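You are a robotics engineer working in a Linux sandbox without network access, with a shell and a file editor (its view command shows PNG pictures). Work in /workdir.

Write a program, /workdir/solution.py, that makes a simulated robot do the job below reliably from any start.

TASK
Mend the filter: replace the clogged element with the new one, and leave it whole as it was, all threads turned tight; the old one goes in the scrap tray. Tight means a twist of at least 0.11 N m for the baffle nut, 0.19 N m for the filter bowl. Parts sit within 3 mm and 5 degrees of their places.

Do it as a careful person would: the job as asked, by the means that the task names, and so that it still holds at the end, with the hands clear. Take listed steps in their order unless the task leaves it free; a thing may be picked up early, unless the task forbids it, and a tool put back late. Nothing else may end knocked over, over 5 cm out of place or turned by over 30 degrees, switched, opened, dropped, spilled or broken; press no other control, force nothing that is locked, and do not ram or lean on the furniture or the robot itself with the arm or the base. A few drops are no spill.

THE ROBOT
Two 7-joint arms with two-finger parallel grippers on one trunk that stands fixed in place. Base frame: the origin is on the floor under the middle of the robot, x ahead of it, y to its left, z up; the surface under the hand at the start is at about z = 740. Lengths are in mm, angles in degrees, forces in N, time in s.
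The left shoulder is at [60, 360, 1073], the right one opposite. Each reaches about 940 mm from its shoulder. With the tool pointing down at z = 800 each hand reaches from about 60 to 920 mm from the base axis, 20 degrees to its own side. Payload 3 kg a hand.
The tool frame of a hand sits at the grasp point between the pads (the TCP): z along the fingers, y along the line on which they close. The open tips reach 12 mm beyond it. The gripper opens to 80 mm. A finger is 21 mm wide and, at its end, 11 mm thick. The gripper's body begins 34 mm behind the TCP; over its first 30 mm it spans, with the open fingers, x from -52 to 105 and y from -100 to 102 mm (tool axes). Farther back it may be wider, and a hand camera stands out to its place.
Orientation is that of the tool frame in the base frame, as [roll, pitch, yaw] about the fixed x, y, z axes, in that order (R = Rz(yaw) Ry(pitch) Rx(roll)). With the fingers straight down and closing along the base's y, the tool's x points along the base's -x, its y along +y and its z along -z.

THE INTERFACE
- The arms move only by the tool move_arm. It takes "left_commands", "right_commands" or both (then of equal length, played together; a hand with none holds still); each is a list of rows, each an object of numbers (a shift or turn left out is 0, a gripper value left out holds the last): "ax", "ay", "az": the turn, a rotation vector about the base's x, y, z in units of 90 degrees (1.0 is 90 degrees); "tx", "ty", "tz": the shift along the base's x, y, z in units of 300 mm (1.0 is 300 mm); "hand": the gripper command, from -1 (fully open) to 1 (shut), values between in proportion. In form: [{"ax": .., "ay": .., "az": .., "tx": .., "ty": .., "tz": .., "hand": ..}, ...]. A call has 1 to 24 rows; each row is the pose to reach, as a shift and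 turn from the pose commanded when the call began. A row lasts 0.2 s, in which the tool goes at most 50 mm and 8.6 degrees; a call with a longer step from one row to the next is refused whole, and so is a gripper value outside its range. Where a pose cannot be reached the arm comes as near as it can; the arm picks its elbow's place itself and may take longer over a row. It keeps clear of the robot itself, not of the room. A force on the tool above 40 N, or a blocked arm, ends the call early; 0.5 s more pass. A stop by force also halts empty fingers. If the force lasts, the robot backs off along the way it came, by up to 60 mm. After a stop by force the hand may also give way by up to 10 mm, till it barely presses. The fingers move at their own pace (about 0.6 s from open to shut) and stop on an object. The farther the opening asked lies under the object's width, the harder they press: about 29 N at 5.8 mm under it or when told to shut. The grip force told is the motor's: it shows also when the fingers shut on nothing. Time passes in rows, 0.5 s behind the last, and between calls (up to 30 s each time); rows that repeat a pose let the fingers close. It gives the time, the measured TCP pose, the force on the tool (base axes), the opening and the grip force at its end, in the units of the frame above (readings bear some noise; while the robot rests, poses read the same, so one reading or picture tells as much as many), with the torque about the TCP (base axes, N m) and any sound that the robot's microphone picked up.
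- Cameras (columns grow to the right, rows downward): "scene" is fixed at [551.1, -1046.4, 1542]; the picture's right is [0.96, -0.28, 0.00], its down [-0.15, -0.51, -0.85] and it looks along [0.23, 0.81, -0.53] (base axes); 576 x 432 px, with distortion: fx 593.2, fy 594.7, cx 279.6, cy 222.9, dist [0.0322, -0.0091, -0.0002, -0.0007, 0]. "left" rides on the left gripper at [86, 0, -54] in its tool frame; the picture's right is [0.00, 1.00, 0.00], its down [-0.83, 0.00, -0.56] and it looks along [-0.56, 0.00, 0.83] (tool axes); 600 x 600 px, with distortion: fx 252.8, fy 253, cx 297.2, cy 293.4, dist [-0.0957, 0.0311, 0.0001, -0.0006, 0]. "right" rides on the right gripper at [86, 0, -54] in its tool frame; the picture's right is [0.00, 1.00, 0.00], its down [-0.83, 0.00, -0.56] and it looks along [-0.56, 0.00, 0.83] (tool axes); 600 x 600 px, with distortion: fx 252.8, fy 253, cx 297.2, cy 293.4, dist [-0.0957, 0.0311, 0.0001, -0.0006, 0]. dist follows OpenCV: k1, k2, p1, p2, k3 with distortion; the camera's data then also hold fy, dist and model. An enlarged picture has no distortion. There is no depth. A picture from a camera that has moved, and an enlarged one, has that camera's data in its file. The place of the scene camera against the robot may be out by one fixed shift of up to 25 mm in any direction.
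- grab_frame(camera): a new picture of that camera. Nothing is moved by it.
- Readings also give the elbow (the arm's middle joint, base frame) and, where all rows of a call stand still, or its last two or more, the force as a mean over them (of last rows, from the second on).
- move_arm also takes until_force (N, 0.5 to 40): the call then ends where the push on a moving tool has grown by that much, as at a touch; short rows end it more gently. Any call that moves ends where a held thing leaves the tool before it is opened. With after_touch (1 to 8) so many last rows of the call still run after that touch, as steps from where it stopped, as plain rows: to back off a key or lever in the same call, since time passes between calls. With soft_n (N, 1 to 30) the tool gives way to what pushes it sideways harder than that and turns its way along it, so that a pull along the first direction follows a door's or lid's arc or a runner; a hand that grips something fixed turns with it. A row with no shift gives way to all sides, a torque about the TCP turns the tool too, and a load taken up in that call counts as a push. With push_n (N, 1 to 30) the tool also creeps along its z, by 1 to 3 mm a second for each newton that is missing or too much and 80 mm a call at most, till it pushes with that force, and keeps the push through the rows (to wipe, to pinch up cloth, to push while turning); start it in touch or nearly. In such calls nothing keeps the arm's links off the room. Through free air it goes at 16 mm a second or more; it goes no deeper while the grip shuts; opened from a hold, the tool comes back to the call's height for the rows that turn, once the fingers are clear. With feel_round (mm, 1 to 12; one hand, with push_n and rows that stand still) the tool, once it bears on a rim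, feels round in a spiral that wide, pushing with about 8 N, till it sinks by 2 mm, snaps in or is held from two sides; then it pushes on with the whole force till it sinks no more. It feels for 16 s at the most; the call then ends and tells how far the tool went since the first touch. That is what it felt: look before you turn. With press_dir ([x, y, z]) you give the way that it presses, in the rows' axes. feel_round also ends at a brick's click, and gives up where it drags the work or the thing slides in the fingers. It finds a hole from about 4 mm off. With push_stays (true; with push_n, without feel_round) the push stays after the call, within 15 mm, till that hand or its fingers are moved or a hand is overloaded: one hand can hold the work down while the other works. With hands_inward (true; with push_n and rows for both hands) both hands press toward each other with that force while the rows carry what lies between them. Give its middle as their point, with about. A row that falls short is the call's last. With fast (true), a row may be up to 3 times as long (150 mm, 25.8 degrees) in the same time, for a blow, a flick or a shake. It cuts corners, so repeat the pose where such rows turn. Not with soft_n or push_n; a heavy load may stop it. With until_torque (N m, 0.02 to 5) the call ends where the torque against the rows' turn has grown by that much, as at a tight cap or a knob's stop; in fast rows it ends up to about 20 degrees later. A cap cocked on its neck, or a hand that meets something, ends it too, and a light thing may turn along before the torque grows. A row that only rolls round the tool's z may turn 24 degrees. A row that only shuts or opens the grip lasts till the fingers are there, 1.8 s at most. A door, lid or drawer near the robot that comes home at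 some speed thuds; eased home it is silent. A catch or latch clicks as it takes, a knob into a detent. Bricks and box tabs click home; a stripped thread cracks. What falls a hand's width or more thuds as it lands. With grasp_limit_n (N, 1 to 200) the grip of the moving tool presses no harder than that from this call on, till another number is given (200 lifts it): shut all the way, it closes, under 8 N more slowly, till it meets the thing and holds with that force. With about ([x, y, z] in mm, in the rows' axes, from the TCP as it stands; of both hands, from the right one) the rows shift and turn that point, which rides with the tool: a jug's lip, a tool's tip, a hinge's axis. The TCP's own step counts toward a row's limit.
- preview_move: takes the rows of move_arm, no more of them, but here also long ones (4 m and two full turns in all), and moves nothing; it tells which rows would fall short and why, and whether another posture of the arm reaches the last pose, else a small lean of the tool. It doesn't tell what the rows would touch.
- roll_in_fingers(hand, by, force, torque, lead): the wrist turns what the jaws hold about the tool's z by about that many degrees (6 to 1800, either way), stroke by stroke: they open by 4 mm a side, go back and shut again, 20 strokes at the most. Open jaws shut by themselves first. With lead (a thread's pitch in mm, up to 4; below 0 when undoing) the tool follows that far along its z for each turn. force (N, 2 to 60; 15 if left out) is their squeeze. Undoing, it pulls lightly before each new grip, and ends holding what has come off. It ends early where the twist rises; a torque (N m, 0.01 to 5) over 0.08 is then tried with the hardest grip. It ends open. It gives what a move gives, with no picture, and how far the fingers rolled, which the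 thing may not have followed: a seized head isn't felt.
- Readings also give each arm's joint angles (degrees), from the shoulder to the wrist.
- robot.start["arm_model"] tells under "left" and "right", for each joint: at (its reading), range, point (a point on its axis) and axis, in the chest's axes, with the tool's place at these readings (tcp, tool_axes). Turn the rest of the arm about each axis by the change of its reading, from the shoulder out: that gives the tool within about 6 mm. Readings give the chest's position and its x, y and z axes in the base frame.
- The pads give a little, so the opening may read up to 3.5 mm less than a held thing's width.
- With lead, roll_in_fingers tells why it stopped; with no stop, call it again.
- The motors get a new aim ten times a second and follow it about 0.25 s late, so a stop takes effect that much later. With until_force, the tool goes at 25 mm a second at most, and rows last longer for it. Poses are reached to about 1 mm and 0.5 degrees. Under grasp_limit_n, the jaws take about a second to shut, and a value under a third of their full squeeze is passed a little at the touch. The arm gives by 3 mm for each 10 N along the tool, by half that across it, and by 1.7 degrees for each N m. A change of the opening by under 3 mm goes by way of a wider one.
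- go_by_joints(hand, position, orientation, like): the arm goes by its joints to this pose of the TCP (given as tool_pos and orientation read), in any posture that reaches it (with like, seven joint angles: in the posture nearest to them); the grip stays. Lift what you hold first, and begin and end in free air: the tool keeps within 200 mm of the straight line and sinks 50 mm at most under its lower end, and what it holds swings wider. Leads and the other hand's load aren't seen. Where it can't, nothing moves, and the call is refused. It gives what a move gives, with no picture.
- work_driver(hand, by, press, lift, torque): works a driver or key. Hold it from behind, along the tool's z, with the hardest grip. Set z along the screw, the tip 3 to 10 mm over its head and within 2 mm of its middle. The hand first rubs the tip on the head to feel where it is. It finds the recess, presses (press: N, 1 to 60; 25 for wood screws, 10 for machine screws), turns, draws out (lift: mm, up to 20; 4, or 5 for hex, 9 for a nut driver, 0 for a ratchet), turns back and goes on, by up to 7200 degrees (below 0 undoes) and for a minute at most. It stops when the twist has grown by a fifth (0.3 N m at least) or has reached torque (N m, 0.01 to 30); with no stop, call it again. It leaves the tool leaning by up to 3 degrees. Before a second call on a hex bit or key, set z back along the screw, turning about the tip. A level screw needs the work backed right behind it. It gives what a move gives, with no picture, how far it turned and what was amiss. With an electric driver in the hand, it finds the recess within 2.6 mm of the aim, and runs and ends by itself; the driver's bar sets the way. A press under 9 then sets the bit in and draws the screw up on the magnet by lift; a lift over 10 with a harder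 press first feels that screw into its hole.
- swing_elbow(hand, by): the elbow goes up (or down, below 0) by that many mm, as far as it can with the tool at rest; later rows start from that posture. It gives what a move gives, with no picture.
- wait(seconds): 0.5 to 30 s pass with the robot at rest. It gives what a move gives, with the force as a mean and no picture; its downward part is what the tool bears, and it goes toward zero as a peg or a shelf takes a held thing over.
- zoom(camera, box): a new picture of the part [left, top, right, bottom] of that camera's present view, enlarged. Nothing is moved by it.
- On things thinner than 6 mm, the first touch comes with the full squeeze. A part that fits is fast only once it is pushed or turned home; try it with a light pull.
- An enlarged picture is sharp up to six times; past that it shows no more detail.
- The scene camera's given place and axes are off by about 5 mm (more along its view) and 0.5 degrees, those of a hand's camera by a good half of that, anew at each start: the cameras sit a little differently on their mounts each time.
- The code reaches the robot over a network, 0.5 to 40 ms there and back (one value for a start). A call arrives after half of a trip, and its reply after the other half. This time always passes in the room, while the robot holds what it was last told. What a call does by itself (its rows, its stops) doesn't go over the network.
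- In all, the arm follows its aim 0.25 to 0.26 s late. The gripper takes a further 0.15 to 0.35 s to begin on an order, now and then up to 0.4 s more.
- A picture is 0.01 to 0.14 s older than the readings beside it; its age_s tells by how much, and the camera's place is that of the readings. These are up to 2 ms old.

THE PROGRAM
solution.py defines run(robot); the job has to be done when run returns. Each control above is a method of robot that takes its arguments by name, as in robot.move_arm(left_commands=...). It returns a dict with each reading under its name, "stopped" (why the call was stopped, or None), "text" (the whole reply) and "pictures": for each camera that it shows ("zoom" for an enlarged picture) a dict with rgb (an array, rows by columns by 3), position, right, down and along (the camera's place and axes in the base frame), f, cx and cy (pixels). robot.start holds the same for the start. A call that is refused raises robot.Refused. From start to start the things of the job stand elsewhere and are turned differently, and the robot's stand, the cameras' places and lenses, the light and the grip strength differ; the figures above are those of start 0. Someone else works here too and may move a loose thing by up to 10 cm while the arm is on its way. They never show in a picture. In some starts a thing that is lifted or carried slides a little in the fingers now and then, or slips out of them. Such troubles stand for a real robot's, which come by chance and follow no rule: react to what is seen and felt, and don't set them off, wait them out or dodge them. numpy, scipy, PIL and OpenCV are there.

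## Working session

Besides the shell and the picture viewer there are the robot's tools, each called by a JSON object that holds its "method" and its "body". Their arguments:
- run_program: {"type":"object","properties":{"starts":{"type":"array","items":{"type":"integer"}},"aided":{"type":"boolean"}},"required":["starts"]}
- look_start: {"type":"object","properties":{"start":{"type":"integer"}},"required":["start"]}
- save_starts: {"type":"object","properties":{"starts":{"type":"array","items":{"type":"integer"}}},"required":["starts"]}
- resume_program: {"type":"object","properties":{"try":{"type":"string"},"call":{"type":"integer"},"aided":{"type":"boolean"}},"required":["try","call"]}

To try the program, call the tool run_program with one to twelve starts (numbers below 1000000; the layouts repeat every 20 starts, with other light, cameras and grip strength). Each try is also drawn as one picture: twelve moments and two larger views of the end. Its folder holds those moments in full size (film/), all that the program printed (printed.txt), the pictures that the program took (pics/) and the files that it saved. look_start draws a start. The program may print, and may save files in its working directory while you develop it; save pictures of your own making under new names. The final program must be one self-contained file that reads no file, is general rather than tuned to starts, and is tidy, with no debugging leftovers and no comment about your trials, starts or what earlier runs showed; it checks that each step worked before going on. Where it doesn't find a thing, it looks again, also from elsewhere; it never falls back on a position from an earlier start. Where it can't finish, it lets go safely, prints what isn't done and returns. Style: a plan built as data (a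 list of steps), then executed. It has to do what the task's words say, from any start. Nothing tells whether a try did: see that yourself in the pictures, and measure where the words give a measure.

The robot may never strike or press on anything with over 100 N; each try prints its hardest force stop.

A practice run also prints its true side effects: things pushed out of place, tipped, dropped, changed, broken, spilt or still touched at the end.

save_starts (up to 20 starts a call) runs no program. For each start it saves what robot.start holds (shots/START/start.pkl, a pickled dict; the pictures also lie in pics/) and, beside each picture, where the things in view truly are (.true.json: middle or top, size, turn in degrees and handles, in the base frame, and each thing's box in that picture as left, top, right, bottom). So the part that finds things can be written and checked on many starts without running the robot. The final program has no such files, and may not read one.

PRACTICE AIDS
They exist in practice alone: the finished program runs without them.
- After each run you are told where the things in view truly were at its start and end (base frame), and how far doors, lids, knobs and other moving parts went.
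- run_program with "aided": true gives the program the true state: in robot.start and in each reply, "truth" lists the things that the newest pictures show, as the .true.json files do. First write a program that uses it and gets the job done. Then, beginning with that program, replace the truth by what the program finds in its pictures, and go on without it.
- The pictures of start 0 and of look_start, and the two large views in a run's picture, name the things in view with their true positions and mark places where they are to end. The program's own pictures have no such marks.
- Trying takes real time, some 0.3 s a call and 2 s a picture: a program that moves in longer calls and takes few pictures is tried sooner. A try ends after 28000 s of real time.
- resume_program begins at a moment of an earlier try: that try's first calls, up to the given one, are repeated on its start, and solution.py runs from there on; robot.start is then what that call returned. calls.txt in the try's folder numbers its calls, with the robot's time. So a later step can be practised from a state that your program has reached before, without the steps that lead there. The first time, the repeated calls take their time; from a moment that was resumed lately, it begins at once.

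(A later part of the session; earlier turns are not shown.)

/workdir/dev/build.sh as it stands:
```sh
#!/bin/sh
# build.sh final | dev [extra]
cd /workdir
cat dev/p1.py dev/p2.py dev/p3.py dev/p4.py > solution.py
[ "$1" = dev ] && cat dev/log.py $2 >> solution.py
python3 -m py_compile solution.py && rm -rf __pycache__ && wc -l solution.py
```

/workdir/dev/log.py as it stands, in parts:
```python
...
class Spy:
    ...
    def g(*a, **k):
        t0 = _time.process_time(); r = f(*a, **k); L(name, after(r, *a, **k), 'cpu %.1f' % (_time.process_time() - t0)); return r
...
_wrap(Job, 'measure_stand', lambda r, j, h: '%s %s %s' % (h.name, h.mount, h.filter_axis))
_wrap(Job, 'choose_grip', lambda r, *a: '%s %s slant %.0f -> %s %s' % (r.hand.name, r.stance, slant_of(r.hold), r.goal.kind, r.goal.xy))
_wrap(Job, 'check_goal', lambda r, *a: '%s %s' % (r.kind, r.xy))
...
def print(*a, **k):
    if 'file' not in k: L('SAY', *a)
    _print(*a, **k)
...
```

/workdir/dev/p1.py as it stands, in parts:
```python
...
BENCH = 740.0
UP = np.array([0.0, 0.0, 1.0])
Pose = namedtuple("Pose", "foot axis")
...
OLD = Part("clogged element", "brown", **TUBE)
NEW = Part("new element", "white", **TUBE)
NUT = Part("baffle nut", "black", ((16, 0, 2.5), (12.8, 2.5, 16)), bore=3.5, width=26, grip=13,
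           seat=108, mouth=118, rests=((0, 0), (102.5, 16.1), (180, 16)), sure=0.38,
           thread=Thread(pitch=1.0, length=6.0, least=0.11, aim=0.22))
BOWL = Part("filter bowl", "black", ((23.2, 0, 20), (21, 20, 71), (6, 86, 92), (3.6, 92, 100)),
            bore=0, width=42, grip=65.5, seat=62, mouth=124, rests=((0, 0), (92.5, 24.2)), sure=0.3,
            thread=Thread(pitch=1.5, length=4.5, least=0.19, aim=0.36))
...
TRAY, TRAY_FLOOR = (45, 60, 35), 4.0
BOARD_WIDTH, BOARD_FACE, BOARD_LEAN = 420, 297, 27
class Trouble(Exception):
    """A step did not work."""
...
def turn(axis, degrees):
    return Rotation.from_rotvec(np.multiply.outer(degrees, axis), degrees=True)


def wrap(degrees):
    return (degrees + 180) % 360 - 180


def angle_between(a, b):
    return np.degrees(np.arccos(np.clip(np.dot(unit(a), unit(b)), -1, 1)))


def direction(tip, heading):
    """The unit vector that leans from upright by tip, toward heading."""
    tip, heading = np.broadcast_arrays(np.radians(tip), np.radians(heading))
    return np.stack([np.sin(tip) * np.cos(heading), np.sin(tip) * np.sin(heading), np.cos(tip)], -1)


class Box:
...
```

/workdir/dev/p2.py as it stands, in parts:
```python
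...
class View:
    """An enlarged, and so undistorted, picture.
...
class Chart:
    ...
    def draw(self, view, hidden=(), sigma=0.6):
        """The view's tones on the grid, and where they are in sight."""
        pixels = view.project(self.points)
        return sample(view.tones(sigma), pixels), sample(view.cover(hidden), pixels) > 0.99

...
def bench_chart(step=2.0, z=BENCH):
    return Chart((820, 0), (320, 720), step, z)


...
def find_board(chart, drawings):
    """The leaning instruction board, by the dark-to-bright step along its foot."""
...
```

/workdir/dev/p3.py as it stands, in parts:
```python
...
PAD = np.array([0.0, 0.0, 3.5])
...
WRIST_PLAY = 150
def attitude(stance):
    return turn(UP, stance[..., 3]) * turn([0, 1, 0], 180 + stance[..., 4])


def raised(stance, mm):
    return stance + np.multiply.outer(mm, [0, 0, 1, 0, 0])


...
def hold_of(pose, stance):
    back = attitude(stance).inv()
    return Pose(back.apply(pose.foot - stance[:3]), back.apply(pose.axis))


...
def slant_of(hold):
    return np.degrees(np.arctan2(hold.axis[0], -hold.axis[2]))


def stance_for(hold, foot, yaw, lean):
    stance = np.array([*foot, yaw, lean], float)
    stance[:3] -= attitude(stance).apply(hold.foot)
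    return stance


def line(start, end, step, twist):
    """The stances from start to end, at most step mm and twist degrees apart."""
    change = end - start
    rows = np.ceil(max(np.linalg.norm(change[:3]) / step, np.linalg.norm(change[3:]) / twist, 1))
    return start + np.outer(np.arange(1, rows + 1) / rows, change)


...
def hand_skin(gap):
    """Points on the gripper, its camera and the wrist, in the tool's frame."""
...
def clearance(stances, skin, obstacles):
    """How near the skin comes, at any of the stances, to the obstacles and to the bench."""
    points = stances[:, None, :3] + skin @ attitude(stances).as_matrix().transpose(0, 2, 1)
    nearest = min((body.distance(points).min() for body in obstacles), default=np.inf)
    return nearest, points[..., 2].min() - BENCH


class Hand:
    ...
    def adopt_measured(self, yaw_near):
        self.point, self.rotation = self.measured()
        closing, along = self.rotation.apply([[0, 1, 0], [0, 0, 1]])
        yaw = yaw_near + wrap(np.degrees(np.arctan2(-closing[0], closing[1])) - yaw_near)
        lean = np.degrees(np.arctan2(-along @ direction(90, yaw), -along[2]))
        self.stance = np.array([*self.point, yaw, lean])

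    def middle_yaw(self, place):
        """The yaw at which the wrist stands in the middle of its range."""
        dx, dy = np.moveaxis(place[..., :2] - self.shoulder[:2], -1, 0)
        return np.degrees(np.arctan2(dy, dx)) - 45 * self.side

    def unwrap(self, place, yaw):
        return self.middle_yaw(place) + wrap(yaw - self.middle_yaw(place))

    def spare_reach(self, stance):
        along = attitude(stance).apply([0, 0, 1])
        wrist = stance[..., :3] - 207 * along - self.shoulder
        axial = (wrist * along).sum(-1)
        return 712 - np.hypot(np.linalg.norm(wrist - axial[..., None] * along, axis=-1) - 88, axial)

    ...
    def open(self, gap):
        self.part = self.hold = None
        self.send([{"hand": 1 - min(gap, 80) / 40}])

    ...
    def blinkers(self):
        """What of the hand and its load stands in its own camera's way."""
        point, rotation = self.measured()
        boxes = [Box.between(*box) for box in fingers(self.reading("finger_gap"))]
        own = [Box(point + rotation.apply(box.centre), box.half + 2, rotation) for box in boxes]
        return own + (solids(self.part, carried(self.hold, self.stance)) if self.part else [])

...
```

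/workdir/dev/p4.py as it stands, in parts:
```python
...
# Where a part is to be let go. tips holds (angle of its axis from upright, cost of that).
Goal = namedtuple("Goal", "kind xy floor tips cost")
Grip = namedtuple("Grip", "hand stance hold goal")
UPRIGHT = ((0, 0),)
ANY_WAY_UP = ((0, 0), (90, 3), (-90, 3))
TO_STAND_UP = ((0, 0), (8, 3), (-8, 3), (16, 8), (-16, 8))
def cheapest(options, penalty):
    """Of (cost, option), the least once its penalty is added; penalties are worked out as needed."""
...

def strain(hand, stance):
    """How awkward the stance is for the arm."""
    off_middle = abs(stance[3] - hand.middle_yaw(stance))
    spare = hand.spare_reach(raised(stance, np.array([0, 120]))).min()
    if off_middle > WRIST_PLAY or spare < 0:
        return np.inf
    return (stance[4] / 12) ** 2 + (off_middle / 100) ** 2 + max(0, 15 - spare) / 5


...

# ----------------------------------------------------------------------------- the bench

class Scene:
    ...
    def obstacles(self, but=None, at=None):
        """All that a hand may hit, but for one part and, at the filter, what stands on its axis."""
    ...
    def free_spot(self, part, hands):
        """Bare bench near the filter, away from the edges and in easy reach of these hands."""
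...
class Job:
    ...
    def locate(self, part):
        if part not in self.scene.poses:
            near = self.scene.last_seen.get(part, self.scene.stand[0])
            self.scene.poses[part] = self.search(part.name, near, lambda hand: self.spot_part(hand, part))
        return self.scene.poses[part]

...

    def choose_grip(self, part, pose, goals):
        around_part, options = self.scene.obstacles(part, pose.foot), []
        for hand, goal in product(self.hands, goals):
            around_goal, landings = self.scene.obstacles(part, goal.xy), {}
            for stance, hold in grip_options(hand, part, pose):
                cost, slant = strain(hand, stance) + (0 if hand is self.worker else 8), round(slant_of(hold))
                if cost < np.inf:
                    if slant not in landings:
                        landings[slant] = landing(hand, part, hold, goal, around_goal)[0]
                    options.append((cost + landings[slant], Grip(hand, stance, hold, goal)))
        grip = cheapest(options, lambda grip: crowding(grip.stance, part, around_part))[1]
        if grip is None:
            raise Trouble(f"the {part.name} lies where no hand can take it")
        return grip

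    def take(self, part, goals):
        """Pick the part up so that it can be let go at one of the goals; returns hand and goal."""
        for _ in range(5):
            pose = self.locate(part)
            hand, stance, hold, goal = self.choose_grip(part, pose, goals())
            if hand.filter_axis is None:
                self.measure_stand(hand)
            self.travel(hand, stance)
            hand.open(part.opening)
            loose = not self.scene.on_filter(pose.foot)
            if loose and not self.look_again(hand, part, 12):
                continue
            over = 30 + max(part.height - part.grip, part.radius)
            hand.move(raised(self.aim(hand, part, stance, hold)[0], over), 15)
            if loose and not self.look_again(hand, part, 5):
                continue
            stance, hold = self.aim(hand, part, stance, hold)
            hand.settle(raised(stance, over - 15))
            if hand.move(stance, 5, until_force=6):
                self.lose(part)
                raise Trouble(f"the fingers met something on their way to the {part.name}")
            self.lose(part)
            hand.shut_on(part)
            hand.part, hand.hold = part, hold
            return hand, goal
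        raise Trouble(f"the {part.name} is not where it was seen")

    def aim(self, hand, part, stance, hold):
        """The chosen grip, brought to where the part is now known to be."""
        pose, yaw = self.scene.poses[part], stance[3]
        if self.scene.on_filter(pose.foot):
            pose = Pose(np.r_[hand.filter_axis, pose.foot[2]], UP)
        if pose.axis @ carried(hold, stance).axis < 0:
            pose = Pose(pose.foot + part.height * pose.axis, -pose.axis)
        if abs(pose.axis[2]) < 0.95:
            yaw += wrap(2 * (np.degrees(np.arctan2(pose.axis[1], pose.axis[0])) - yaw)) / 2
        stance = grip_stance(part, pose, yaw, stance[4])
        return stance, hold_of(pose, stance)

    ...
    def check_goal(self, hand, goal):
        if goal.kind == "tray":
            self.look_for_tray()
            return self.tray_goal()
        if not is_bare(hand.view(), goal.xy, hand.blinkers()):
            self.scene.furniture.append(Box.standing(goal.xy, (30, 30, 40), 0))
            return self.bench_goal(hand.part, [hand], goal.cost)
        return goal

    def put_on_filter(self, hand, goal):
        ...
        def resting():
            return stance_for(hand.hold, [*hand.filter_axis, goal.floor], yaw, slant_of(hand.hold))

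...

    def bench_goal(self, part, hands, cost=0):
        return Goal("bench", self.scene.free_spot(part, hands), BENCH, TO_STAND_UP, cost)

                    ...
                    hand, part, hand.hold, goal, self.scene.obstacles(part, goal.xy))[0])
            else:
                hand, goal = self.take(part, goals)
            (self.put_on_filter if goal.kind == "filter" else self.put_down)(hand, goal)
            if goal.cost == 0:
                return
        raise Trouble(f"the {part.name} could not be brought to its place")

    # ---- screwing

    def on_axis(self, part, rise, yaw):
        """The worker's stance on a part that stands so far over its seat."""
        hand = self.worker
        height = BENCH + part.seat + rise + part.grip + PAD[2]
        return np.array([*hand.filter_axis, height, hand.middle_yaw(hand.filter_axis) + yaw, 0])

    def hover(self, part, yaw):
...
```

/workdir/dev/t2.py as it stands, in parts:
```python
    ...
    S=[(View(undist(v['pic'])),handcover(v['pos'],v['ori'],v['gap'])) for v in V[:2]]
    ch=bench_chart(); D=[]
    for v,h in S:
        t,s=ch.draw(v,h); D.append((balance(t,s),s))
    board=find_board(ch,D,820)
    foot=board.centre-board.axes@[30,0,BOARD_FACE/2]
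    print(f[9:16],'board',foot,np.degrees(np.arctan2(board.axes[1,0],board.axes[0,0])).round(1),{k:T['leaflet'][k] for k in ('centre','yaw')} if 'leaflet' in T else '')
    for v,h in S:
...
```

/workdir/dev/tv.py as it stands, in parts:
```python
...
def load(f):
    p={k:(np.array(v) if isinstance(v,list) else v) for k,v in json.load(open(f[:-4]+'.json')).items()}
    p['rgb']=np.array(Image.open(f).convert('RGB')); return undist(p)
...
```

```bash
cd /workdir && grep -v "^ *[0-9.]*   \. " runs/011_start0/log.txt | cut -c1-250 | head -48; grep -n "sound\|left the\|slip" runs/011_start0/log.txt | cut -c1-420 | head
```

```text
   0.0 STEP look over the bench
   2.9 examine new element pic 9 0.67 at [ 840.  -295.5  756. ] tip 0 err [ 4.  -4.5  0. ] truetilt 0 cpu 0.8
   2.9 examine new element pic 10 0.31 at [914.9  -4.  751.5] tip 90 err [ 78.9 287.   -4.5] truetilt 0 cpu 0.7
   2.9 examine new element pic 11 0.23 at [1130.5  486.6  751.5] tip 90 err [294.5 777.6  -4.5] truetilt 0 cpu 0.7
   2.9 STEP measure where the filter stands
  20.7 measure_stand right [ 2.8 -2.4 -2.   0.   0.2  0.1] [ 765.1 -100.9] cpu 1.6
  20.7 STEP unscrew the filter bowl
  32.9 height_on_filter filter bowl pic 26 0.48 rise 0.95 (array([ 765., -100.,  852.]), 0) cpu 0.4
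  71.7 unscrew [ 765.1 -100.3] cpu 0.5
  71.7 STEP set the filter bowl aside
  79.5 check_goal bench [ 715. -270.] cpu 0.0
  79.5 check_hold filter bowl pic 47 0.53 seen foot [ 0.4 -0.  69.5] slant -3.8 at [ 717.3 -268.2  926.6] tip 4 err [ 2.3  2.8 -0.4] truetilt 0 || used at [ 715.5 -270.4  927.2] tip 0 err [0.5 0.6 0.2] truetilt 0 yaw 50 cpu 0.8
  90.3 examine filter bowl pic 54 0.56 at [ 715.5 -270.6  790. ] tip 0 err [0.5 0.4 0. ] truetilt 0 cpu 1.8
  90.3 STEP unscrew the baffle nut
 101.6 height_on_filter baffle nut pic 62 0.76 rise 1.40 (array([ 765., -100.,  856.]), 0) cpu 0.3
 186.0 unscrew [ 765. -100.] cpu 1.1
 186.0 STEP set the baffle nut aside
 192.0 check_goal bench [670.  45.] cpu 0.0
 192.0 check_hold baffle nut pic 105 0.61 seen foot [-2.4 -0.  19.6] slant 3.0 at [670.8  47.8 877.7] tip 3 err [-0.2  1.8 -0.3] truetilt 0 || used at [670.8  47.8 877.7] tip 3 err [-0.2  1.8 -0.3] truetilt 0 yaw 70 cpu 0.6
 201.7 examine baffle nut pic 112 0.61 at [669.6  44.3 748. ] tip 0 err [-0.4 -0.7  0. ] truetilt 0 cpu 2.3
 201.7 STEP put the clogged element in the scrap tray
 212.3 choose_grip right [ 765.5 -102.5  840.    70.     0. ] slant -0 -> bench [ 760. -405.] cpu 7.8
 239.0 check_goal bench [ 760. -405.] cpu 0.0
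 239.0 check_hold clogged element pic 130 0.72 seen foot [-1.1 -0.  24.1] slant 1.0 at [ 759.6 -404.6  889.6] tip 1 err [ 0.6  0.4 -0.4] truetilt 0 || used at [ 759.1 -405.3  889.7] tip 0 err [ 0.1 -0.3 -0.3] truetilt 0 yaw 50 cpu 0.4
 248.6 examine clogged element pic 137 0.71 at [ 759.5 -405.5  756. ] tip 0 err [-0.5 -0.5  0. ] truetilt 0 cpu 0.9
 248.6 choose_grip right [ 759.5 -405.5  764.    50.     0. ] slant -0 -> bench [ 760. -405.] cpu 5.1
 257.9 examine clogged element pic 141 0.71 at [ 759.7 -405.5  756. ] tip 0 err [-0.3 -0.5  0. ] truetilt 0 cpu 0.9
 260.5 examine clogged element pic 143 0.68 at [ 759.3 -405.6  756. ] tip 0 err [-0.7 -0.6  0. ] truetilt 0 cpu 0.9
 271.1 check_goal bench [ 760. -405.] cpu 0.0
 271.1 check_hold clogged element pic 152 0.72 seen foot [-2.1 -0.  24.4] slant 0.2 at [ 760.  -404.   873.8] tip 0 err [ 1.   1.  -0.2] truetilt 0 || used at [ 758.7 -405.5  874.2] tip 0 err [-0.3 -0.5  0.2] truetilt 0 yaw 50 cpu 0.3
 280.8 examine clogged element pic 159 0.71 at [ 759.9 -404.5  756. ] tip 0 err [-0.1 -0.5  0. ] truetilt 0 cpu 0.9
 280.8 choose_grip right [ 759.9 -404.5  764.    50.     0. ] slant -0 -> bench [ 760. -405.] cpu 5.2
 290.2 examine clogged element pic 163 0.71 at [ 760.3 -404.8  756. ] tip 0 err [ 0.3 -0.8  0. ] truetilt 0 cpu 1.0
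 292.7 examine clogged element pic 165 0.68 at [ 760.4 -404.7  756. ] tip 0 err [ 0.4 -0.7  0. ] truetilt 0 cpu 1.0
 302.2 check_goal bench [ 760. -405.] cpu 0.0
 302.2 check_hold clogged element pic 173 0.73 seen foot [-1.4 -0.  23.6] slant 0.0 at [ 761.4 -404.1  873.5] tip 0 err [0.4 0.9 0.5] truetilt 0 || used at [ 760.5 -405.2  873.1] tip 0 err [-0.5 -0.2  0.1] truetilt 0 yaw 50 cpu 0.4
 312.2 examine clogged element pic 180 0.71 at [ 761.2 -405.1  756. ] tip 0 err [ 0.2 -1.1  0. ] truetilt 0 cpu 0.7
 312.2 choose_grip right [ 761.2 -405.1  764.    50.     0. ] slant -0 -> bench [ 760. -405.] cpu 4.8
 321.0 examine clogged element pic 184 0.71 at [ 760.9 -405.   756. ] tip 0 err [-0.1 -1.   0. ] truetilt 0 cpu 1.0
 323.5 examine clogged element pic 186 0.68 at [ 761.3 -405.   756. ] tip 0 err [ 0.3 -1.   0. ] truetilt 0 cpu 0.9
 332.4 check_goal bench [ 760. -405.] cpu 0.0
 332.4 check_hold clogged element pic 194 0.71 seen foot [-2.  -0.  24.4] slant -1.3 at [ 761.5 -403.8  873.9] tip 1 err [ 1.5  1.2 -1.1] truetilt 0 || used at [ 760.  -405.6  874.3] tip 0 err [ 0.  -0.6 -0.7] truetilt 0 yaw 50 cpu 0.4
 342.1 examine clogged element pic 201 0.70 at [ 759.7 -405.8  756. ] tip 0 err [-0.3 -0.8  0. ] truetilt 0 cpu 0.6
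 342.1 SAY put the clogged element in the scrap tray: the clogged element could not be brought to its place
 351.1 choose_grip right [ 759.7 -405.8  764.    50.     0. ] slant -0 -> bench [ 760. -405.] cpu 4.5
 362.2 examine clogged element pic 212 0.72 at [ 759.7 -405.6  756. ] tip 0 err [-0.3 -0.6  0. ] truetilt 0 cpu 0.7
 364.5 examine clogged element pic 214 0.00 at [ 760.7 -410.8  751.5] tip 90 err [93.7 19.2 -4.5] truetilt 0 cpu 1.0
 364.5 examine clogged element pic 216 0.73 at [ 667.5 -430.5  756. ] tip 0 err [ 0.5 -0.5  0. ] truetilt 0 cpu 0.7
450: 687.5   . 444 r 7  {'until_force': 4} [758.6, -406.2, 799.5] [179.7, -0.2, -130.0] F [-0.5, -0.4, 0.8] T 0.03 gap 0.0 stopped in row 4 (right hand): the held thing left the tool; the commanded pose is now the measured one
451: 687.5 SAY put the clogged element in the scrap tray: the clogged element slipped out of the fingers
586: 879.9   . 579 r 8   [760.0, -404.8, 883.4] [-179.9, 0.6, -129.8] F [0.4, -0.6, 0.4] T 0.0 gap 0.1 stopped in row 8 (right hand): the held thing left the tool; the commanded pose is now the measured one
587: 879.9 SAY put the clogged element in the scrap tray: the clogged element slipped out of the fingers
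```

```bash
cd /workdir && grep check_hold runs/011_start0/log.txt | sed 's/clogged element//' | cut -c1-220 | tail -n +6; sed -n 440,475p runs/011_start0/log.txt | cut -c1-200
```

```text
 332.4 check_hold  pic 194 0.71 seen foot [-2.  -0.  24.4] slant -1.3 at [ 761.5 -403.8  873.9] tip 1 err [ 1.5  1.2 -1.1] truetilt 0 || used at [ 760.  -405.6  874.3] tip 0 err [ 0.  -0.6 -0.7] truetilt 0 yaw 50 cpu 0.4
 388.9 check_hold  pic 232 0.72 seen foot [-1.2 -0.  24.6] slant -0.1 at [ 760.9 -403.9  873.4] tip 0 err [ 0.9  1.1 -0.6] truetilt 0 || used at [ 760.1 -404.8  874. ] tip 0 err [0.1 0.2 0. ] truetilt 0 yaw 50 cpu 0.4
 421.0 check_hold  pic 255 0.69 seen foot [-0.8 -0.  24.1] slant -1.1 at [ 760.4 -403.9  873. ] tip 1 err [ 1.4  1.1 -1. ] truetilt 0 || used at [ 759.7 -404.7  873.1] tip 0 err [ 0.7  0.3 -0.9] truetilt 0 yaw 50 cpu 0.3
 451.3 check_hold  pic 277 0.71 seen foot [-0.2 -0.  23.2] slant 0.0 at [ 760.3 -404.7  874.2] tip 0 err [0.3 0.3 0.2] truetilt 0 || used at [ 760.2 -404.9  873.4] tip 0 err [ 0.2  0.1 -0.6] truetilt 0 yaw 50 cpu 0.3
 479.1 check_hold  pic 297 0.71 seen foot [-1.5 -0.  23.5] slant 0.1 at [ 760.2 -403.9  874.3] tip 0 err [0.2 0.1 0.3] truetilt 0 || used at [ 759.3 -405.   873.8] tip 0 err [-0.7 -1.  -0.2] truetilt 0 yaw 50 cpu 0.3
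 520.1 check_hold  pic 324 0.71 seen foot [-1.9 -0.  24.7] slant 0.6 at [ 761.2 -403.7  872.6] tip 0 err [ 1.2  1.3 -1.4] truetilt 0 || used at [ 760.1 -405.1  873.4] tip 0 err [ 0.1 -0.1 -0.6] truetilt 0 yaw 50 cpu 0.5
 548.0 check_hold  pic 344 0.72 seen foot [-1.5 -0.  23.3] slant -0.2 at [ 760.2 -405.1  875.1] tip 0 err [ 0.2 -0.1  0.1] truetilt 0 || used at [ 759.1 -406.3  874.4] tip 0 err [-0.9 -1.3 -0.6] truetilt 0 yaw 50 cpu 0.5
 577.5 check_hold  pic 365 0.71 seen foot [-1.2 -0.  23.3] slant -0.1 at [ 761.  -404.6  874.5] tip 0 err [-0.   0.4  0.5] truetilt 0 || used at [ 760.2 -405.5  873.8] tip 0 err [-0.8 -0.5 -0.2] truetilt 0 yaw 50 cpu 0.4
 608.9 check_hold  pic 388 0.72 seen foot [-0.8 -0.  24.5] slant 0.8 at [ 760.5 -405.   874. ] tip 1 err [ 0.5  1.  -0. ] truetilt 0 || used at [ 760.2 -405.4  874.5] tip 0 err [0.2 0.6 0.5] truetilt 0 yaw 50 cpu 0.4
 651.8 check_hold  pic 418 0.71 seen foot [-0.6 -0.  23.4] slant -0.2 at [ 760.4 -404.6  874.5] tip 0 err [0.4 0.4 0.5] truetilt 0 || used at [ 760.  -405.1  873.9] tip 0 err [ 0.  -0.1 -0.1] truetilt 0 yaw 50 cpu 0.4
 683.0 check_hold  pic 441 0.72 seen foot [-2.1 -0.  25.8] slant 0.4 at [ 761.3 -403.1  872.9] tip 0 err [ 1.3  0.9 -1.1] truetilt 0 || used at [ 761.3 -403.1  872.9] tip 0 err [ 1.3  0.9 -1.1] truetilt 0 yaw 50 cpu 0.5
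 720.2 check_hold  pic 468 0.72 seen foot [-0.4 -0.  23.3] slant 0.5 at [ 760.3 -405.1  875.1] tip 0 err [ 0.3 -0.1  0.1] truetilt 0 || used at [ 760.1 -405.3  874.4] tip 0 err [ 0.1 -0.3 -0.6] truetilt 0 yaw 50 cpu 0.5
 749.0 check_hold  pic 488 0.72 seen foot [-0.4 -0.  23.6] slant -0.2 at [ 760.3 -404.7  874.3] tip 0 err [0.3 0.3 0.3] truetilt 0 || used at [ 760.  -405.1  873.9] tip 0 err [ 0.  -0.1 -0.1] truetilt 0 yaw 50 cpu 0.5
 781.6 check_hold  pic 511 0.74 seen foot [-1.1 -0.  25.2] slant 1.3 at [ 759.8 -403.8  873.6] tip 1 err [ 0.8  0.2 -0.4] truetilt 0 || used at [ 759.3 -404.3  874.8] tip 0 err [ 0.3 -0.3  0.8] truetilt 0 yaw 50 cpu 0.5
 812.2 check_hold  pic 533 0.72 seen foot [-1.3 -0.  23.5] slant 0.5 at [ 760.6 -404.5  874.1] tip 0 err [0.6 0.5 0.1] truetilt 0 || used at [ 759.9 -405.3  873.6] tip 0 err [-0.1 -0.3 -0.4] truetilt 0 yaw 50 cpu 0.5
 852.0 check_hold  pic 561 0.72 seen foot [-1.9 -0.  24.4] slant 0.9 at [ 761.6 -403.5  873.3] tip 1 err [ 0.6  0.5 -0.7] truetilt 0 || used at [ 760.6 -404.7  873.7] tip 0 err [-0.4 -0.7 -0.3] truetilt 0 yaw 50 cpu 0.3
 675.5   . 434 r 2   [760.3, -404.5, 790.1] [-179.9, 0.0, -130.0] F [0.5, 0.2, 0.3] T 0.03 gap 43.4 
 676.4   . 435 r 2   [760.0, -405.7, 791.2] [-179.9, 0.0, -130.0] F [-0.3, -0.5, 0.3] T 0.01 gap 43.4 
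 678.1   . 436 r 6  {'until_force': 6} [759.8, -405.0, 764.7] [-179.9, 0.0, -130.0] F [0.1, 1.0, -0.2] T 0.02 gap 43.4 
 679.8   . 437 r 1 H1.00  [759.7, -405.0, 764.8] [-179.9, 0.0, -130.0] F [0.3, -1.3, -0.7] T 0.04 gap 22.2 
 682.0   . 438 r 8   [759.1, -404.6, 882.5] [179.7, -0.1, -130.0] F [0.4, -0.5, 0.1] T -0.01 gap 22.2 
 683.0   . 439 r 2   [760.1, -404.6, 882.7] [179.7, -0.1, -130.0] F [-0.4, -0.3, -0.1] T 0.01 gap 22.2 
 683.0 check_goal bench [ 760. -405.] cpu 0.0
 683.0 check_hold clogged element pic 441 0.72 seen foot [-2.1 -0.  25.8] slant 0.4 at [ 761.3 -403.1  872.9] tip 0 err [ 1.3  0.9 -1.1] truetilt 0 || used at [ 761.3 -403.1  872.9] tip 0 err [ 1.3  0
 684.7   . 442 r 2   [758.1, -405.9, 882.9] [179.7, -0.1, -130.0] F [-0.2, 0.9, -0.1] T 0.01 gap 22.2 
 686.2   . 443 r 5   [758.5, -406.2, 811.3] [179.7, -0.1, -130.0] F [0.6, 0.0, 0.7] T 0.02 gap 22.2 
 687.5   . 444 r 7  {'until_force': 4} [758.6, -406.2, 799.5] [179.7, -0.2, -130.0] F [-0.5, -0.4, 0.8] T 0.03 gap 0.0 stopped in row 4 (right hand): the held thing left the tool; the commanded pose i
 687.5 SAY put the clogged element in the scrap tray: the clogged element slipped out of the fingers
 688.6   . 445 r 1 H0.00  [758.6, -406.2, 799.9] [179.7, -0.1, -130.0] F [-0.3, -0.4, 0.4] T 0.0 gap 39.9 
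 690.7   . 448 r 5   [758.6, -406.2, 865.8] [179.7, -0.1, -130.0] F [0.3, -0.1, 0.4] T 0.0 gap 39.9 
 693.2   . 449 r 9   [519.7, -399.5, 1021.0] [-179.9, 0.3, -179.9] F [0.8, 0.5, -0.6] T -0.01 gap 39.9 
 695.8   . 450 l 10   [690.6, 115.6, 991.1] [179.9, -0.1, -180.0] F [0.0, 0.2, -0.3] T -0.01 gap 80.1 
 695.8 examine clogged element pic 453 0.75 at [ 751.4 -408.9  756. ] tip 0 err [1.4 0.1 0. ] truetilt 0 cpu 0.5
 695.8 choose_grip right [ 751.4 -408.9  764.    40.     0. ] slant -0 -> bench [ 760. -405.] cpu 4.5
 703.7   . 454 l 10   [516.4, 398.9, 1021.6] [-180.0, 0.1, -180.0] F [-0.2, -0.5, 0.6] T 0.0 gap 80.1 
 706.1   . 455 r 8   [752.6, -407.3, 865.8] [179.9, 0.2, -139.7] F [0.0, 0.0, 0.2] T -0.04 gap 39.9 
 707.3   . 456 r 1 H-0.07  [752.7, -407.4, 866.3] [179.9, 0.2, -140.2] F [-0.2, 0.5, -0.5] T 0.01 gap 43.2 
 707.3 examine clogged element pic 457 0.70 at [ 750.6 -409.3  756. ] tip 0 err [ 0.6 -0.3  0. ] truetilt 0 cpu 1.0
 709.9   . 458 r 5   [750.7, -409.0, 806.1] [-180.0, 0.2, -140.2] F [-0.4, 0.0, 0.2] T 0.05 gap 43.2 
 709.9 examine clogged element pic 459 0.70 at [ 750.8 -409.1  756. ] tip 0 err [ 0.8 -0.1  0. ] truetilt 0 cpu 1.0
 711.9   . 460 r 2   [750.2, -409.0, 790.8] [179.9, 0.2, -140.2] F [-0.5, 0.6, 0.0] T -0.02 gap 43.2 
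 712.8   . 461 r 2   [751.4, -409.3, 791.0] [179.9, 0.2, -139.7] F [-0.2, 0.3, 0.3] T -0.01 gap 43.2 
 713.7   . 462 r 2   [750.6, -408.9, 790.6] [-179.8, -0.2, -140.2] F [0.4, 0.2, 0.7] T -0.02 gap 43.2 
 715.5   . 463 r 6  {'until_force': 6} [750.9, -409.4, 764.1] [-179.8, -0.2, -140.2] F [-0.3, -0.3, 0.2] T -0.04 gap 43.2 
 716.8   . 464 r 1 H1.00  [750.9, -409.2, 764.0] [-179.8, -0.2, -140.2] F [-0.3, -0.3, -0.9] T -0.01 gap 22.2 
 719.1   . 465 r 8   [751.3, -408.8, 882.6] [-179.8, -0.2, -140.2] F [-0.2, 0.8, -0.3] T 0.01 gap 22.2 
 720.2   . 466 r 3   [760.1, -405.3, 882.4] [-179.9, -0.2, -130.2] F [-0.4, 0.4, -0.7] T 0.01 gap 22.2 
 720.2 check_goal bench [ 760. -405.] cpu 0.0
 720.2 check_hold clogged element pic 468 0.72 seen foot [-0.4 -0.  23.3] slant 0.5 at [ 760.3 -405.1  875.1] tip 0 err [ 0.3 -0.1  0.1] truetilt 0 || used at [ 760.1 -405.3  874.4] tip 0 err [ 0.1 -0
 721.9   . 469 r 2   [760.1, -405.3, 882.4] [-179.8, -0.2, -130.2] F [1.4, 0.9, -0.6] T 0.01 gap 22.2 
 723.5   . 470 r 5   [759.6, -405.6, 809.1] [-179.8, -0.2, -130.2] F [-0.3, -0.1, 0.4] T 0.0 gap 22.2 
 725.4   . 471 r 7  {'until_force': 4} [759.5, -405.2, 774.1] [-179.8, -0.2, -130.2] F [0.0, 0.1, -0.9] T -0.03 gap 22.2 
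```

```bash
cd /workdir && python3 - <<'E'
s=open('dev/p4.py').read()
a=s.index('def strain(hand'); b=s.index('# ----------------------------------------------------------------------------- the bench')
s=s[:a]+'''def strain(hand, stances):
    """How awkward each stance is for the arm."""
    off_middle = np.abs(stances[:, 3] - hand.middle_yaw(stances))
    spare = np.minimum(hand.spare_reach(stances), hand.spare_reach(raised(stances, 120)))
    cost = (stances[:, 4] / 12) ** 2 + (off_middle / 100) ** 2 + np.maximum(0, 15 - spare) / 5
    return np.where((off_middle < WRIST_PLAY) & (spare > 0), cost, np.inf)


def crowding(stance, part, obstacles):
    """How tight the way straight down to the stance is."""
    near, low = clearance(raised(stance, np.array([0, 20, 50, 100])), hand_skin(part.opening), obstacles)
    return max(0, 22 - near) ** 2 / 20 if near > 4 and low > 2 else np.inf


def lowest(part, tip):
    """Height of the part's lowest point over its foot when it is tipped by so much."""
    sin, _, cos = direction(tip, 0)
    return min(min(low * cos, high * cos) - radius * abs(sin) for radius, low, high in part.drums)


def grip_stance(part, pose, yaw, lean):
    """The pads on the part, but the finger tips clear of what it lies on."""
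    stance = stance_for(PAD, pose.foot + part.grip * pose.axis, yaw, lean)
    tips = stance[..., 2] - [10, 0, 12] @ np.abs(direction(lean, 0))
    return raised(stance, np.maximum(0, pose.foot[2] + lowest(part, angle_between(pose.axis, UP)) + 3 - tips))


def grip_options(hand, part, pose):
    """(stances, hold) for each way in which the pads lie flat on the part."""
    poses, fans = [pose], [YAWS]
    if abs(pose.axis[2]) < 0.95:
        fans = heading(pose.axis) + np.array([[0], [180]])
        if part in (OLD, NEW):
            poses.append(end_for_end(part, pose))
    for pose, yaws, lean in product(poses, fans, np.arange(-40, 41, 8)):
        stances = grip_stance(part, pose, hand.unwrap(pose.foot, yaws), lean)
        yield stances, hold_of(pose, stances[0])


def landing(hand, part, hold, goal, obstacles):
    """(cost, stance) for the best way to let the part go at the goal."""
    options = []
    for tip, cost in goal.tips:
        lean = wrap(tip + slant_of(hold))
        if abs(lean) < 80:
            gripped = np.r_[goal.xy, goal.floor - lowest(part, tip) + part.grip * direction(tip, 0)[2]]
            stances = stance_for(hold.foot + part.grip * hold.axis, gripped, hand.unwrap(gripped, YAWS), lean)
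            options += zip(cost + strain(hand, stances), stances)
    return cheapest(options, lambda stance: crowding(stance, part, obstacles))


'''+s[b:]
s=s.replace('''Goal = namedtuple("Goal", "kind xy floor tips cost")
Grip = namedtuple("Grip", "hand stance hold goal")
''','''Goal = namedtuple("Goal", "kind xy floor tips")
Grip = namedtuple("Grip", "hand stance hold")
YAWS = np.arange(0, 360, 10)
''')
a=s.index('    def choose_grip'); b=s.index('            if hand.filter_axis is None:')
s=s[:a]+'''    def choose_grip(self, part, pose, goals):
        """The best grip for the first of the goals that any grip can serve, and that goal."""
        around_part = self.scene.obstacles(part, pose.foot)
        for goal in goals:
            around_goal, options = self.scene.obstacles(part, goal.xy), []
            for hand in self.hands:
                for stances, hold in grip_options(hand, part, pose):
                    costs = strain(hand, stances) + (0 if hand is self.worker else 8)
                    if costs.min() < np.inf:
                        costs += landing(hand, part, hold, goal, around_goal)[0]
                        options += [(cost, Grip(hand, stance, hold)) for cost, stance in zip(costs, stances)]
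            grip = cheapest(options, lambda grip: crowding(grip.stance, part, around_part))[1]
            if grip:
                return grip, goal
        raise Trouble(f"the {part.name} lies where no hand can take it")

    def take(self, part, goals):
        """Pick the part up so that it can be let go at one of the goals; returns hand and goal."""
        for _ in range(5):
            pose = self.locate(part)
            (hand, stance, hold), goal = self.choose_grip(part, pose, goals())
'''+s[b:]
s=s.replace('''            pose = Pose(pose.foot + part.height * pose.axis, -pose.axis)
        if abs(pose.axis[2]) < 0.95:
            yaw += wrap(2 * (np.degrees(np.arctan2(pose.axis[1], pose.axis[0])) - yaw)) / 2
''','''            pose = end_for_end(part, pose)
        if abs(pose.axis[2]) < 0.95:
            yaw += wrap(2 * (heading(pose.axis) - yaw)) / 2
''')
s=s.replace("return self.bench_goal(hand.part, [hand], goal.cost)","return goal._replace(xy=self.scene.free_spot(hand.part, [hand]))")
s=s.replace("stance_for(hand.hold, [*hand.filter_axis, goal.floor], yaw","stance_for(hand.hold.foot, np.r_[hand.filter_axis, goal.floor], yaw")
a=s.index('    def bench_goal'); b=s.index('    # ---- screwing')
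s=s[:a]+'''    def bench_goal(self, part, hands, kind="bench"):
        return Goal(kind, self.scene.free_spot(part, hands), BENCH, TO_STAND_UP)

    def tray_goal(self):
        return Goal("tray", self.scene.tray[0], BENCH + TRAY_FLOOR, ANY_WAY_UP)

    def filter_goal(self, part):
        rise = part.thread.length if part.thread else 0
        return Goal("filter", self.scene.stand[0], BENCH + part.seat + rise, UPRIGHT)

    def bring(self, part, make_goal):
        """Take the part to its goal, by way of the bench if it must be stood up or change hands."""
        def goals():
            yield make_goal()
            for hands in (self.hands, self.hands[:1], self.hands[1:]):
                yield self.bench_goal(part, hands, "stopover")

        for _ in range(4):
            holders = [hand for hand in self.hands if hand.part is part]
            if holders:
                hand = holders[0]
                goal = min(goals(), key=lambda goal: np.inf == landing(
                    hand, part, hand.hold, goal, self.scene.obstacles(part, goal.xy))[0])
            else:
                hand, goal = self.take(part, goals)
            (self.put_on_filter if goal.kind == "filter" else self.put_down)(hand, goal)
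            if goal.kind != "stopover":
                return
        raise Trouble(f"the {part.name} could not be brought to its place")

'''+s[b:]
open('dev/p4.py','w').write(s)
s=open('dev/p3.py').read()
a=s.index('def stance_for'); b=s.index('def line(')
s=s[:a]+'''def stance_for(in_tool, place, yaw, lean):
    """The stance at each yaw that brings a point of the tool's frame to the place."""
    stance = np.stack(np.broadcast_arrays(*place, yaw, lean), -1)
    stance[..., :3] -= attitude(stance).apply(in_tool)
    return stance


'''+s[b:]
s=s.replace('''        dx, dy = np.moveaxis(place[..., :2] - self.shoulder[:2], -1, 0)
        return np.degrees(np.arctan2(dy, dx)) - 45 * self.side''','''        return heading(place[..., :2] - self.shoulder[:2]) - 45 * self.side''')
s=s.replace("wrap(np.degrees(np.arctan2(-closing[0], closing[1])) - yaw_near)","wrap(heading(closing) - 90 - yaw_near)")
open('dev/p3.py','w').write(s)
s=open('dev/p1.py').read()
s=s.replace('''def direction(tip, heading):
    """The unit vector that leans from upright by tip, toward heading."""
    tip, heading = np.broadcast_arrays(np.radians(tip), np.radians(heading))
    return np.stack([np.sin(tip) * np.cos(heading), np.sin(tip) * np.sin(heading), np.cos(tip)], -1)
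''','''def heading(v):
    return np.degrees(np.arctan2(v[..., 1], v[..., 0]))


def direction(tip, toward):
    """The unit vector that leans from upright by tip, toward that heading."""
    tip, toward = np.broadcast_arrays(np.radians(tip), np.radians(toward))
    return np.stack([np.sin(tip) * np.cos(toward), np.sin(tip) * np.sin(toward), np.cos(tip)], -1)


def end_for_end(part, pose):
    return Pose(pose.foot + part.height * pose.axis, -pose.axis)
''')
open('dev/p1.py','w').write(s)
s=open('dev/log.py').read()
s=s.replace("(r.hand.name, r.stance, slant_of(r.hold), r.goal.kind, r.goal.xy)","(r[0].hand.name, r[0].stance, slant_of(r[0].hold), r[1].kind, r[1].xy)")
open('dev/log.py','w').write(s)
E
cat > dev/plan.py <<'E'
import pickle,json,time,glob
exec(''.join(open(f'dev/p{i}.py').read() for i in (1,2,3,4)))
np.set_printoptions(suppress=True,precision=0,linewidth=200)
class Rb: pass
def world(i):
    r=Rb(); r.start=pickle.load(open(f'shots/{i}/start.pkl','rb')); j=Job(r); T={}
    for f in glob.glob(f'shots/{i}/**/*.true.json',recursive=True):
        d=json.load(open(f)); d=d['things'] if isinstance(d,dict) else d
        for t in d: T[t['name']]=t
    c=np.array(T['filter bowl']['centre'][:2]); s=j.scene
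    s.stand=(c,0); s.tray=(c+[40,220],0); s.corners=(np.array([564,c[1]-640]),np.array([1140,c[1]+640]))
    l=T['leaflet']; rot=turn(UP,l['yaw']+90); foot=np.r_[l['centre'][:2],BENCH]-rot.apply([96,0,0]); rot=rot*turn([0,1,0],27)
    s.furniture=[Box(foot+rot.apply([30,0,BOARD_FACE/2]),[30,225,BOARD_FACE/2],rot)]
    for p in (BOWL,NUT,OLD): s.poses[p]=Pose(np.r_[c,BENCH+p.seat],UP)
    s.poses[NEW]=Pose(np.r_[T['new element']['centre'][:2],BENCH],UP)
    j.worker=min(j.hands[::-1],key=lambda h:round(np.linalg.norm(h.shoulder[:2]-c)/30))
    return j,c
def show(j,p,g):
    gs=[g]+[j.bench_goal(p,h,'stopover') for h in (j.hands,j.hands[:1],j.hands[1:])]
    (h,st,hold),g=j.choose_grip(p,j.scene.poses[p],gs); ld=landing(h,p,hold,g,j.scene.obstacles(p,g.xy))
    return '%s %s->%s %s'%(h.name[0],st[3:],g.kind,ld[1][3:])
if __name__=='__main__':
  for i in range(20):
    j,c=world(i); s=j.scene; t=time.time(); o=[]
    for p in (BOWL,NUT):
        xy=s.free_spot(p,[j.worker]); s.poses[p]=Pose(np.r_[xy,BENCH],UP); o.append(xy)
    a=show(j,OLD,j.tray_goal()); s.poses.pop(OLD)
    print(i,c[1],j.worker.name[0],*o,'old',a,'new',s.poses[NEW].foot[:2],show(j,NEW,j.filter_goal(NEW)),round(time.time()-t,1))
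E
python3 dev/plan.py
```

```text
Traceback (most recent call last):
  File "/workdir/dev/plan.py", line 24, in <module>
    j,c=world(i); s=j.scene; t=time.time(); o=[]
        ~~~~~^^^
  File "/workdir/dev/plan.py", line 12, in world
    l=T['leaflet']; rot=turn(UP,l['yaw']+90); foot=np.r_[l['centre'][:2],BENCH]-rot.apply([96,0,0]); rot=rot*turn([0,1,0],27)
      ~^^^^^^^^^^^
KeyError: 'leaflet'
```

```bash
cd /workdir && python3 - <<'E'
s=open('dev/plan.py').read()
a=s.index("    l=T['leaflet']"); b=s.index("    for p in (BOWL,NUT,OLD)")
s=s[:a]+'''    ch=bench_chart(); D=[]
    for h in j.hands:
        p=r.start['pictures'][h.name]; K=np.array([[p['f'],0,p['cx']],[0,p['f'],p['cy']],[0,0,1]]); p=dict(p,rgb=cv2.undistort(p['rgb'],K,np.array(p['dist'])))
        t,se=ch.draw(View(p),h.blinkers()); D.append((t-np.median(t[se],0),se))
    s.furniture=find_board(ch,D)
'''+s[b:]
s=s.replace("round(time.time()-t,1))","[b.centre-b.axes@[30,0,148.5] for b in s.furniture],round(time.time()-t,1))")
open('dev/plan.py','w').write(s)
E
python3 dev/plan.py
```

```text
0 -100.0 r [ 715. -270.] [670.  45.] old l [-40. -16.]->tray [  0. -16.] new [ 836. -291.] r [40.  0.]->filter [70.  0.] [array([ 944., -178.,  740.])] 1.5
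1 -250.0 r [ 760. -420.] [ 670. -105.] old r [50. -8.]->tray [ 0. -8.] new [ 847. -281.] r [10.  0.]->filter [50.  0.] [array([ 910., -308.,  740.])] 1.9
2 0.0 r [ 685. -165.] [ 760. -285.] old l [-70.  -8.]->tray [ 0. -8.] new [ 818. -172.] r [50. -8.]->filter [70. -8.] [array([984., -60., 740.])] 2.4
3 -150.0 r [ 685. -405.] [ 820. -420.] old r [ 60. -24.]->tray [ 20. -24.] new [ 767. -306.] r [80.  0.]->filter [60.  0.] [array([ 956., -152.,  740.])] 1.5
4 50.0 l [670. -90.] [670. 195.] old l [-70.   0.]->tray [-0.  0.] new [ 795. -237.] r [50. -8.]->filter [30. -8.] [array([1004.,  148.,  740.])] 2.6
5 -100.0 r [ 685. -330.] [ 820. -360.] old l [-40. -16.]->tray [  0. -16.] new [ 774. -250.] r [80.  0.]->filter [70.  0.] [array([ 902., -210.,  740.])] 1.6
6 0.0 r [ 670. -135.] [ 820. -300.] old l [-70.  -8.]->tray [ 0. -8.] new [ 731. -219.] r [80. -8.]->filter [70. -8.] [array([972.,  84., 740.])] 2.6
7 0.0 r [ 760. -180.] [ 820. -300.] old l [-70.  -8.]->tray [-0. -8.] new [663.  48.] r [20. -8.]->filter [70. -8.] [array([922., -34., 740.])] 2.6
8 0.0 r [ 670. -150.] [ 685. -285.] old l [-70.  -8.]->tray [-0. -8.] new [ 773. -197.] r [20. -8.]->filter [70. -8.] [array([1028.,  114.,  740.])] 3.0
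9 -150.0 r [ 700. -360.] [670. -15.] old r [ 60. -24.]->tray [ 20. -24.] new [ 767. -259.] r [90. -8.]->filter [60. -8.] [array([ 912., -174.,  740.])] 1.8
10 -50.0 r [ 700. -225.] [670.  90.] old l [-30.  -8.]->tray [ 0. -8.] new [ 834. -226.] r [50. -8.]->filter [70. -8.] [array([930., -64., 740.])] 2.1
11 -50.0 r [670.  90.] [ 760. -360.] old l [-30.  -8.]->tray [ 0. -8.] new [ 725. -232.] r [60.  0.]->filter [70.  0.] [array([ 906., -126.,  740.])] 2.1
12 50.0 l [670. -90.] [670. 195.] old l [-70.   0.]->tray [0. 0.] new [794. -94.] r [50. -8.]->filter [30. -8.] [array([978.,  58., 740.])] 3.6
13 -150.0 r [ 760. -330.] [670. -15.] old r [ 60. -24.]->tray [ 20. -24.] new [ 708. -184.] r [  0. -16.]->filter [ 60. -16.] [array([ 892., -230.,  740.])] 3.6
14 -100.0 r [ 685. -270.] [670.  45.] old l [-40. -16.]->tray [ -0. -16.] new [ 804. -278.] r [50.  0.]->filter [70.  0.] [array([ 990., -116.,  740.])] 1.6
15 -50.0 r [ 715. -225.] [670.  90.] old l [-30.  -8.]->tray [ 0. -8.] new [ 847. -242.] r [40. -8.]->filter [70. -8.] [array([1018.,   56.,  740.])] 2.0
16 -100.0 r [ 790. -270.] [670.  45.] old l [-40. -16.]->tray [ -0. -16.] new [ 666. -261.] r [50.  0.]->filter [70.  0.] [array([962., -12., 740.])] 1.6
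17 50.0 l [670. -90.] [670. 195.] old l [-70.   0.]->tray [0. 0.] new [758. -33.] r [80. -8.]->filter [30. -8.] [array([982., 114., 740.])] 4.0
18 -100.0 r [ 760. -270.] [ 820. -390.] old l [-40. -16.]->tray [  0. -16.] new [709.   2.] r [90.  8.]->filter [70.  8.] [array([ 966., -176.,  740.])] 1.8
19 -50.0 r [ 775. -225.] [670.  90.] old l [-30.  -8.]->tray [ 0. -8.] new [ 668. -285.] r [50.  0.]->filter [70.  0.] [array([932., -60., 740.])] 2.0
```

```bash
cd /workdir && dev/build.sh dev
```

```text
1423 solution.py
```

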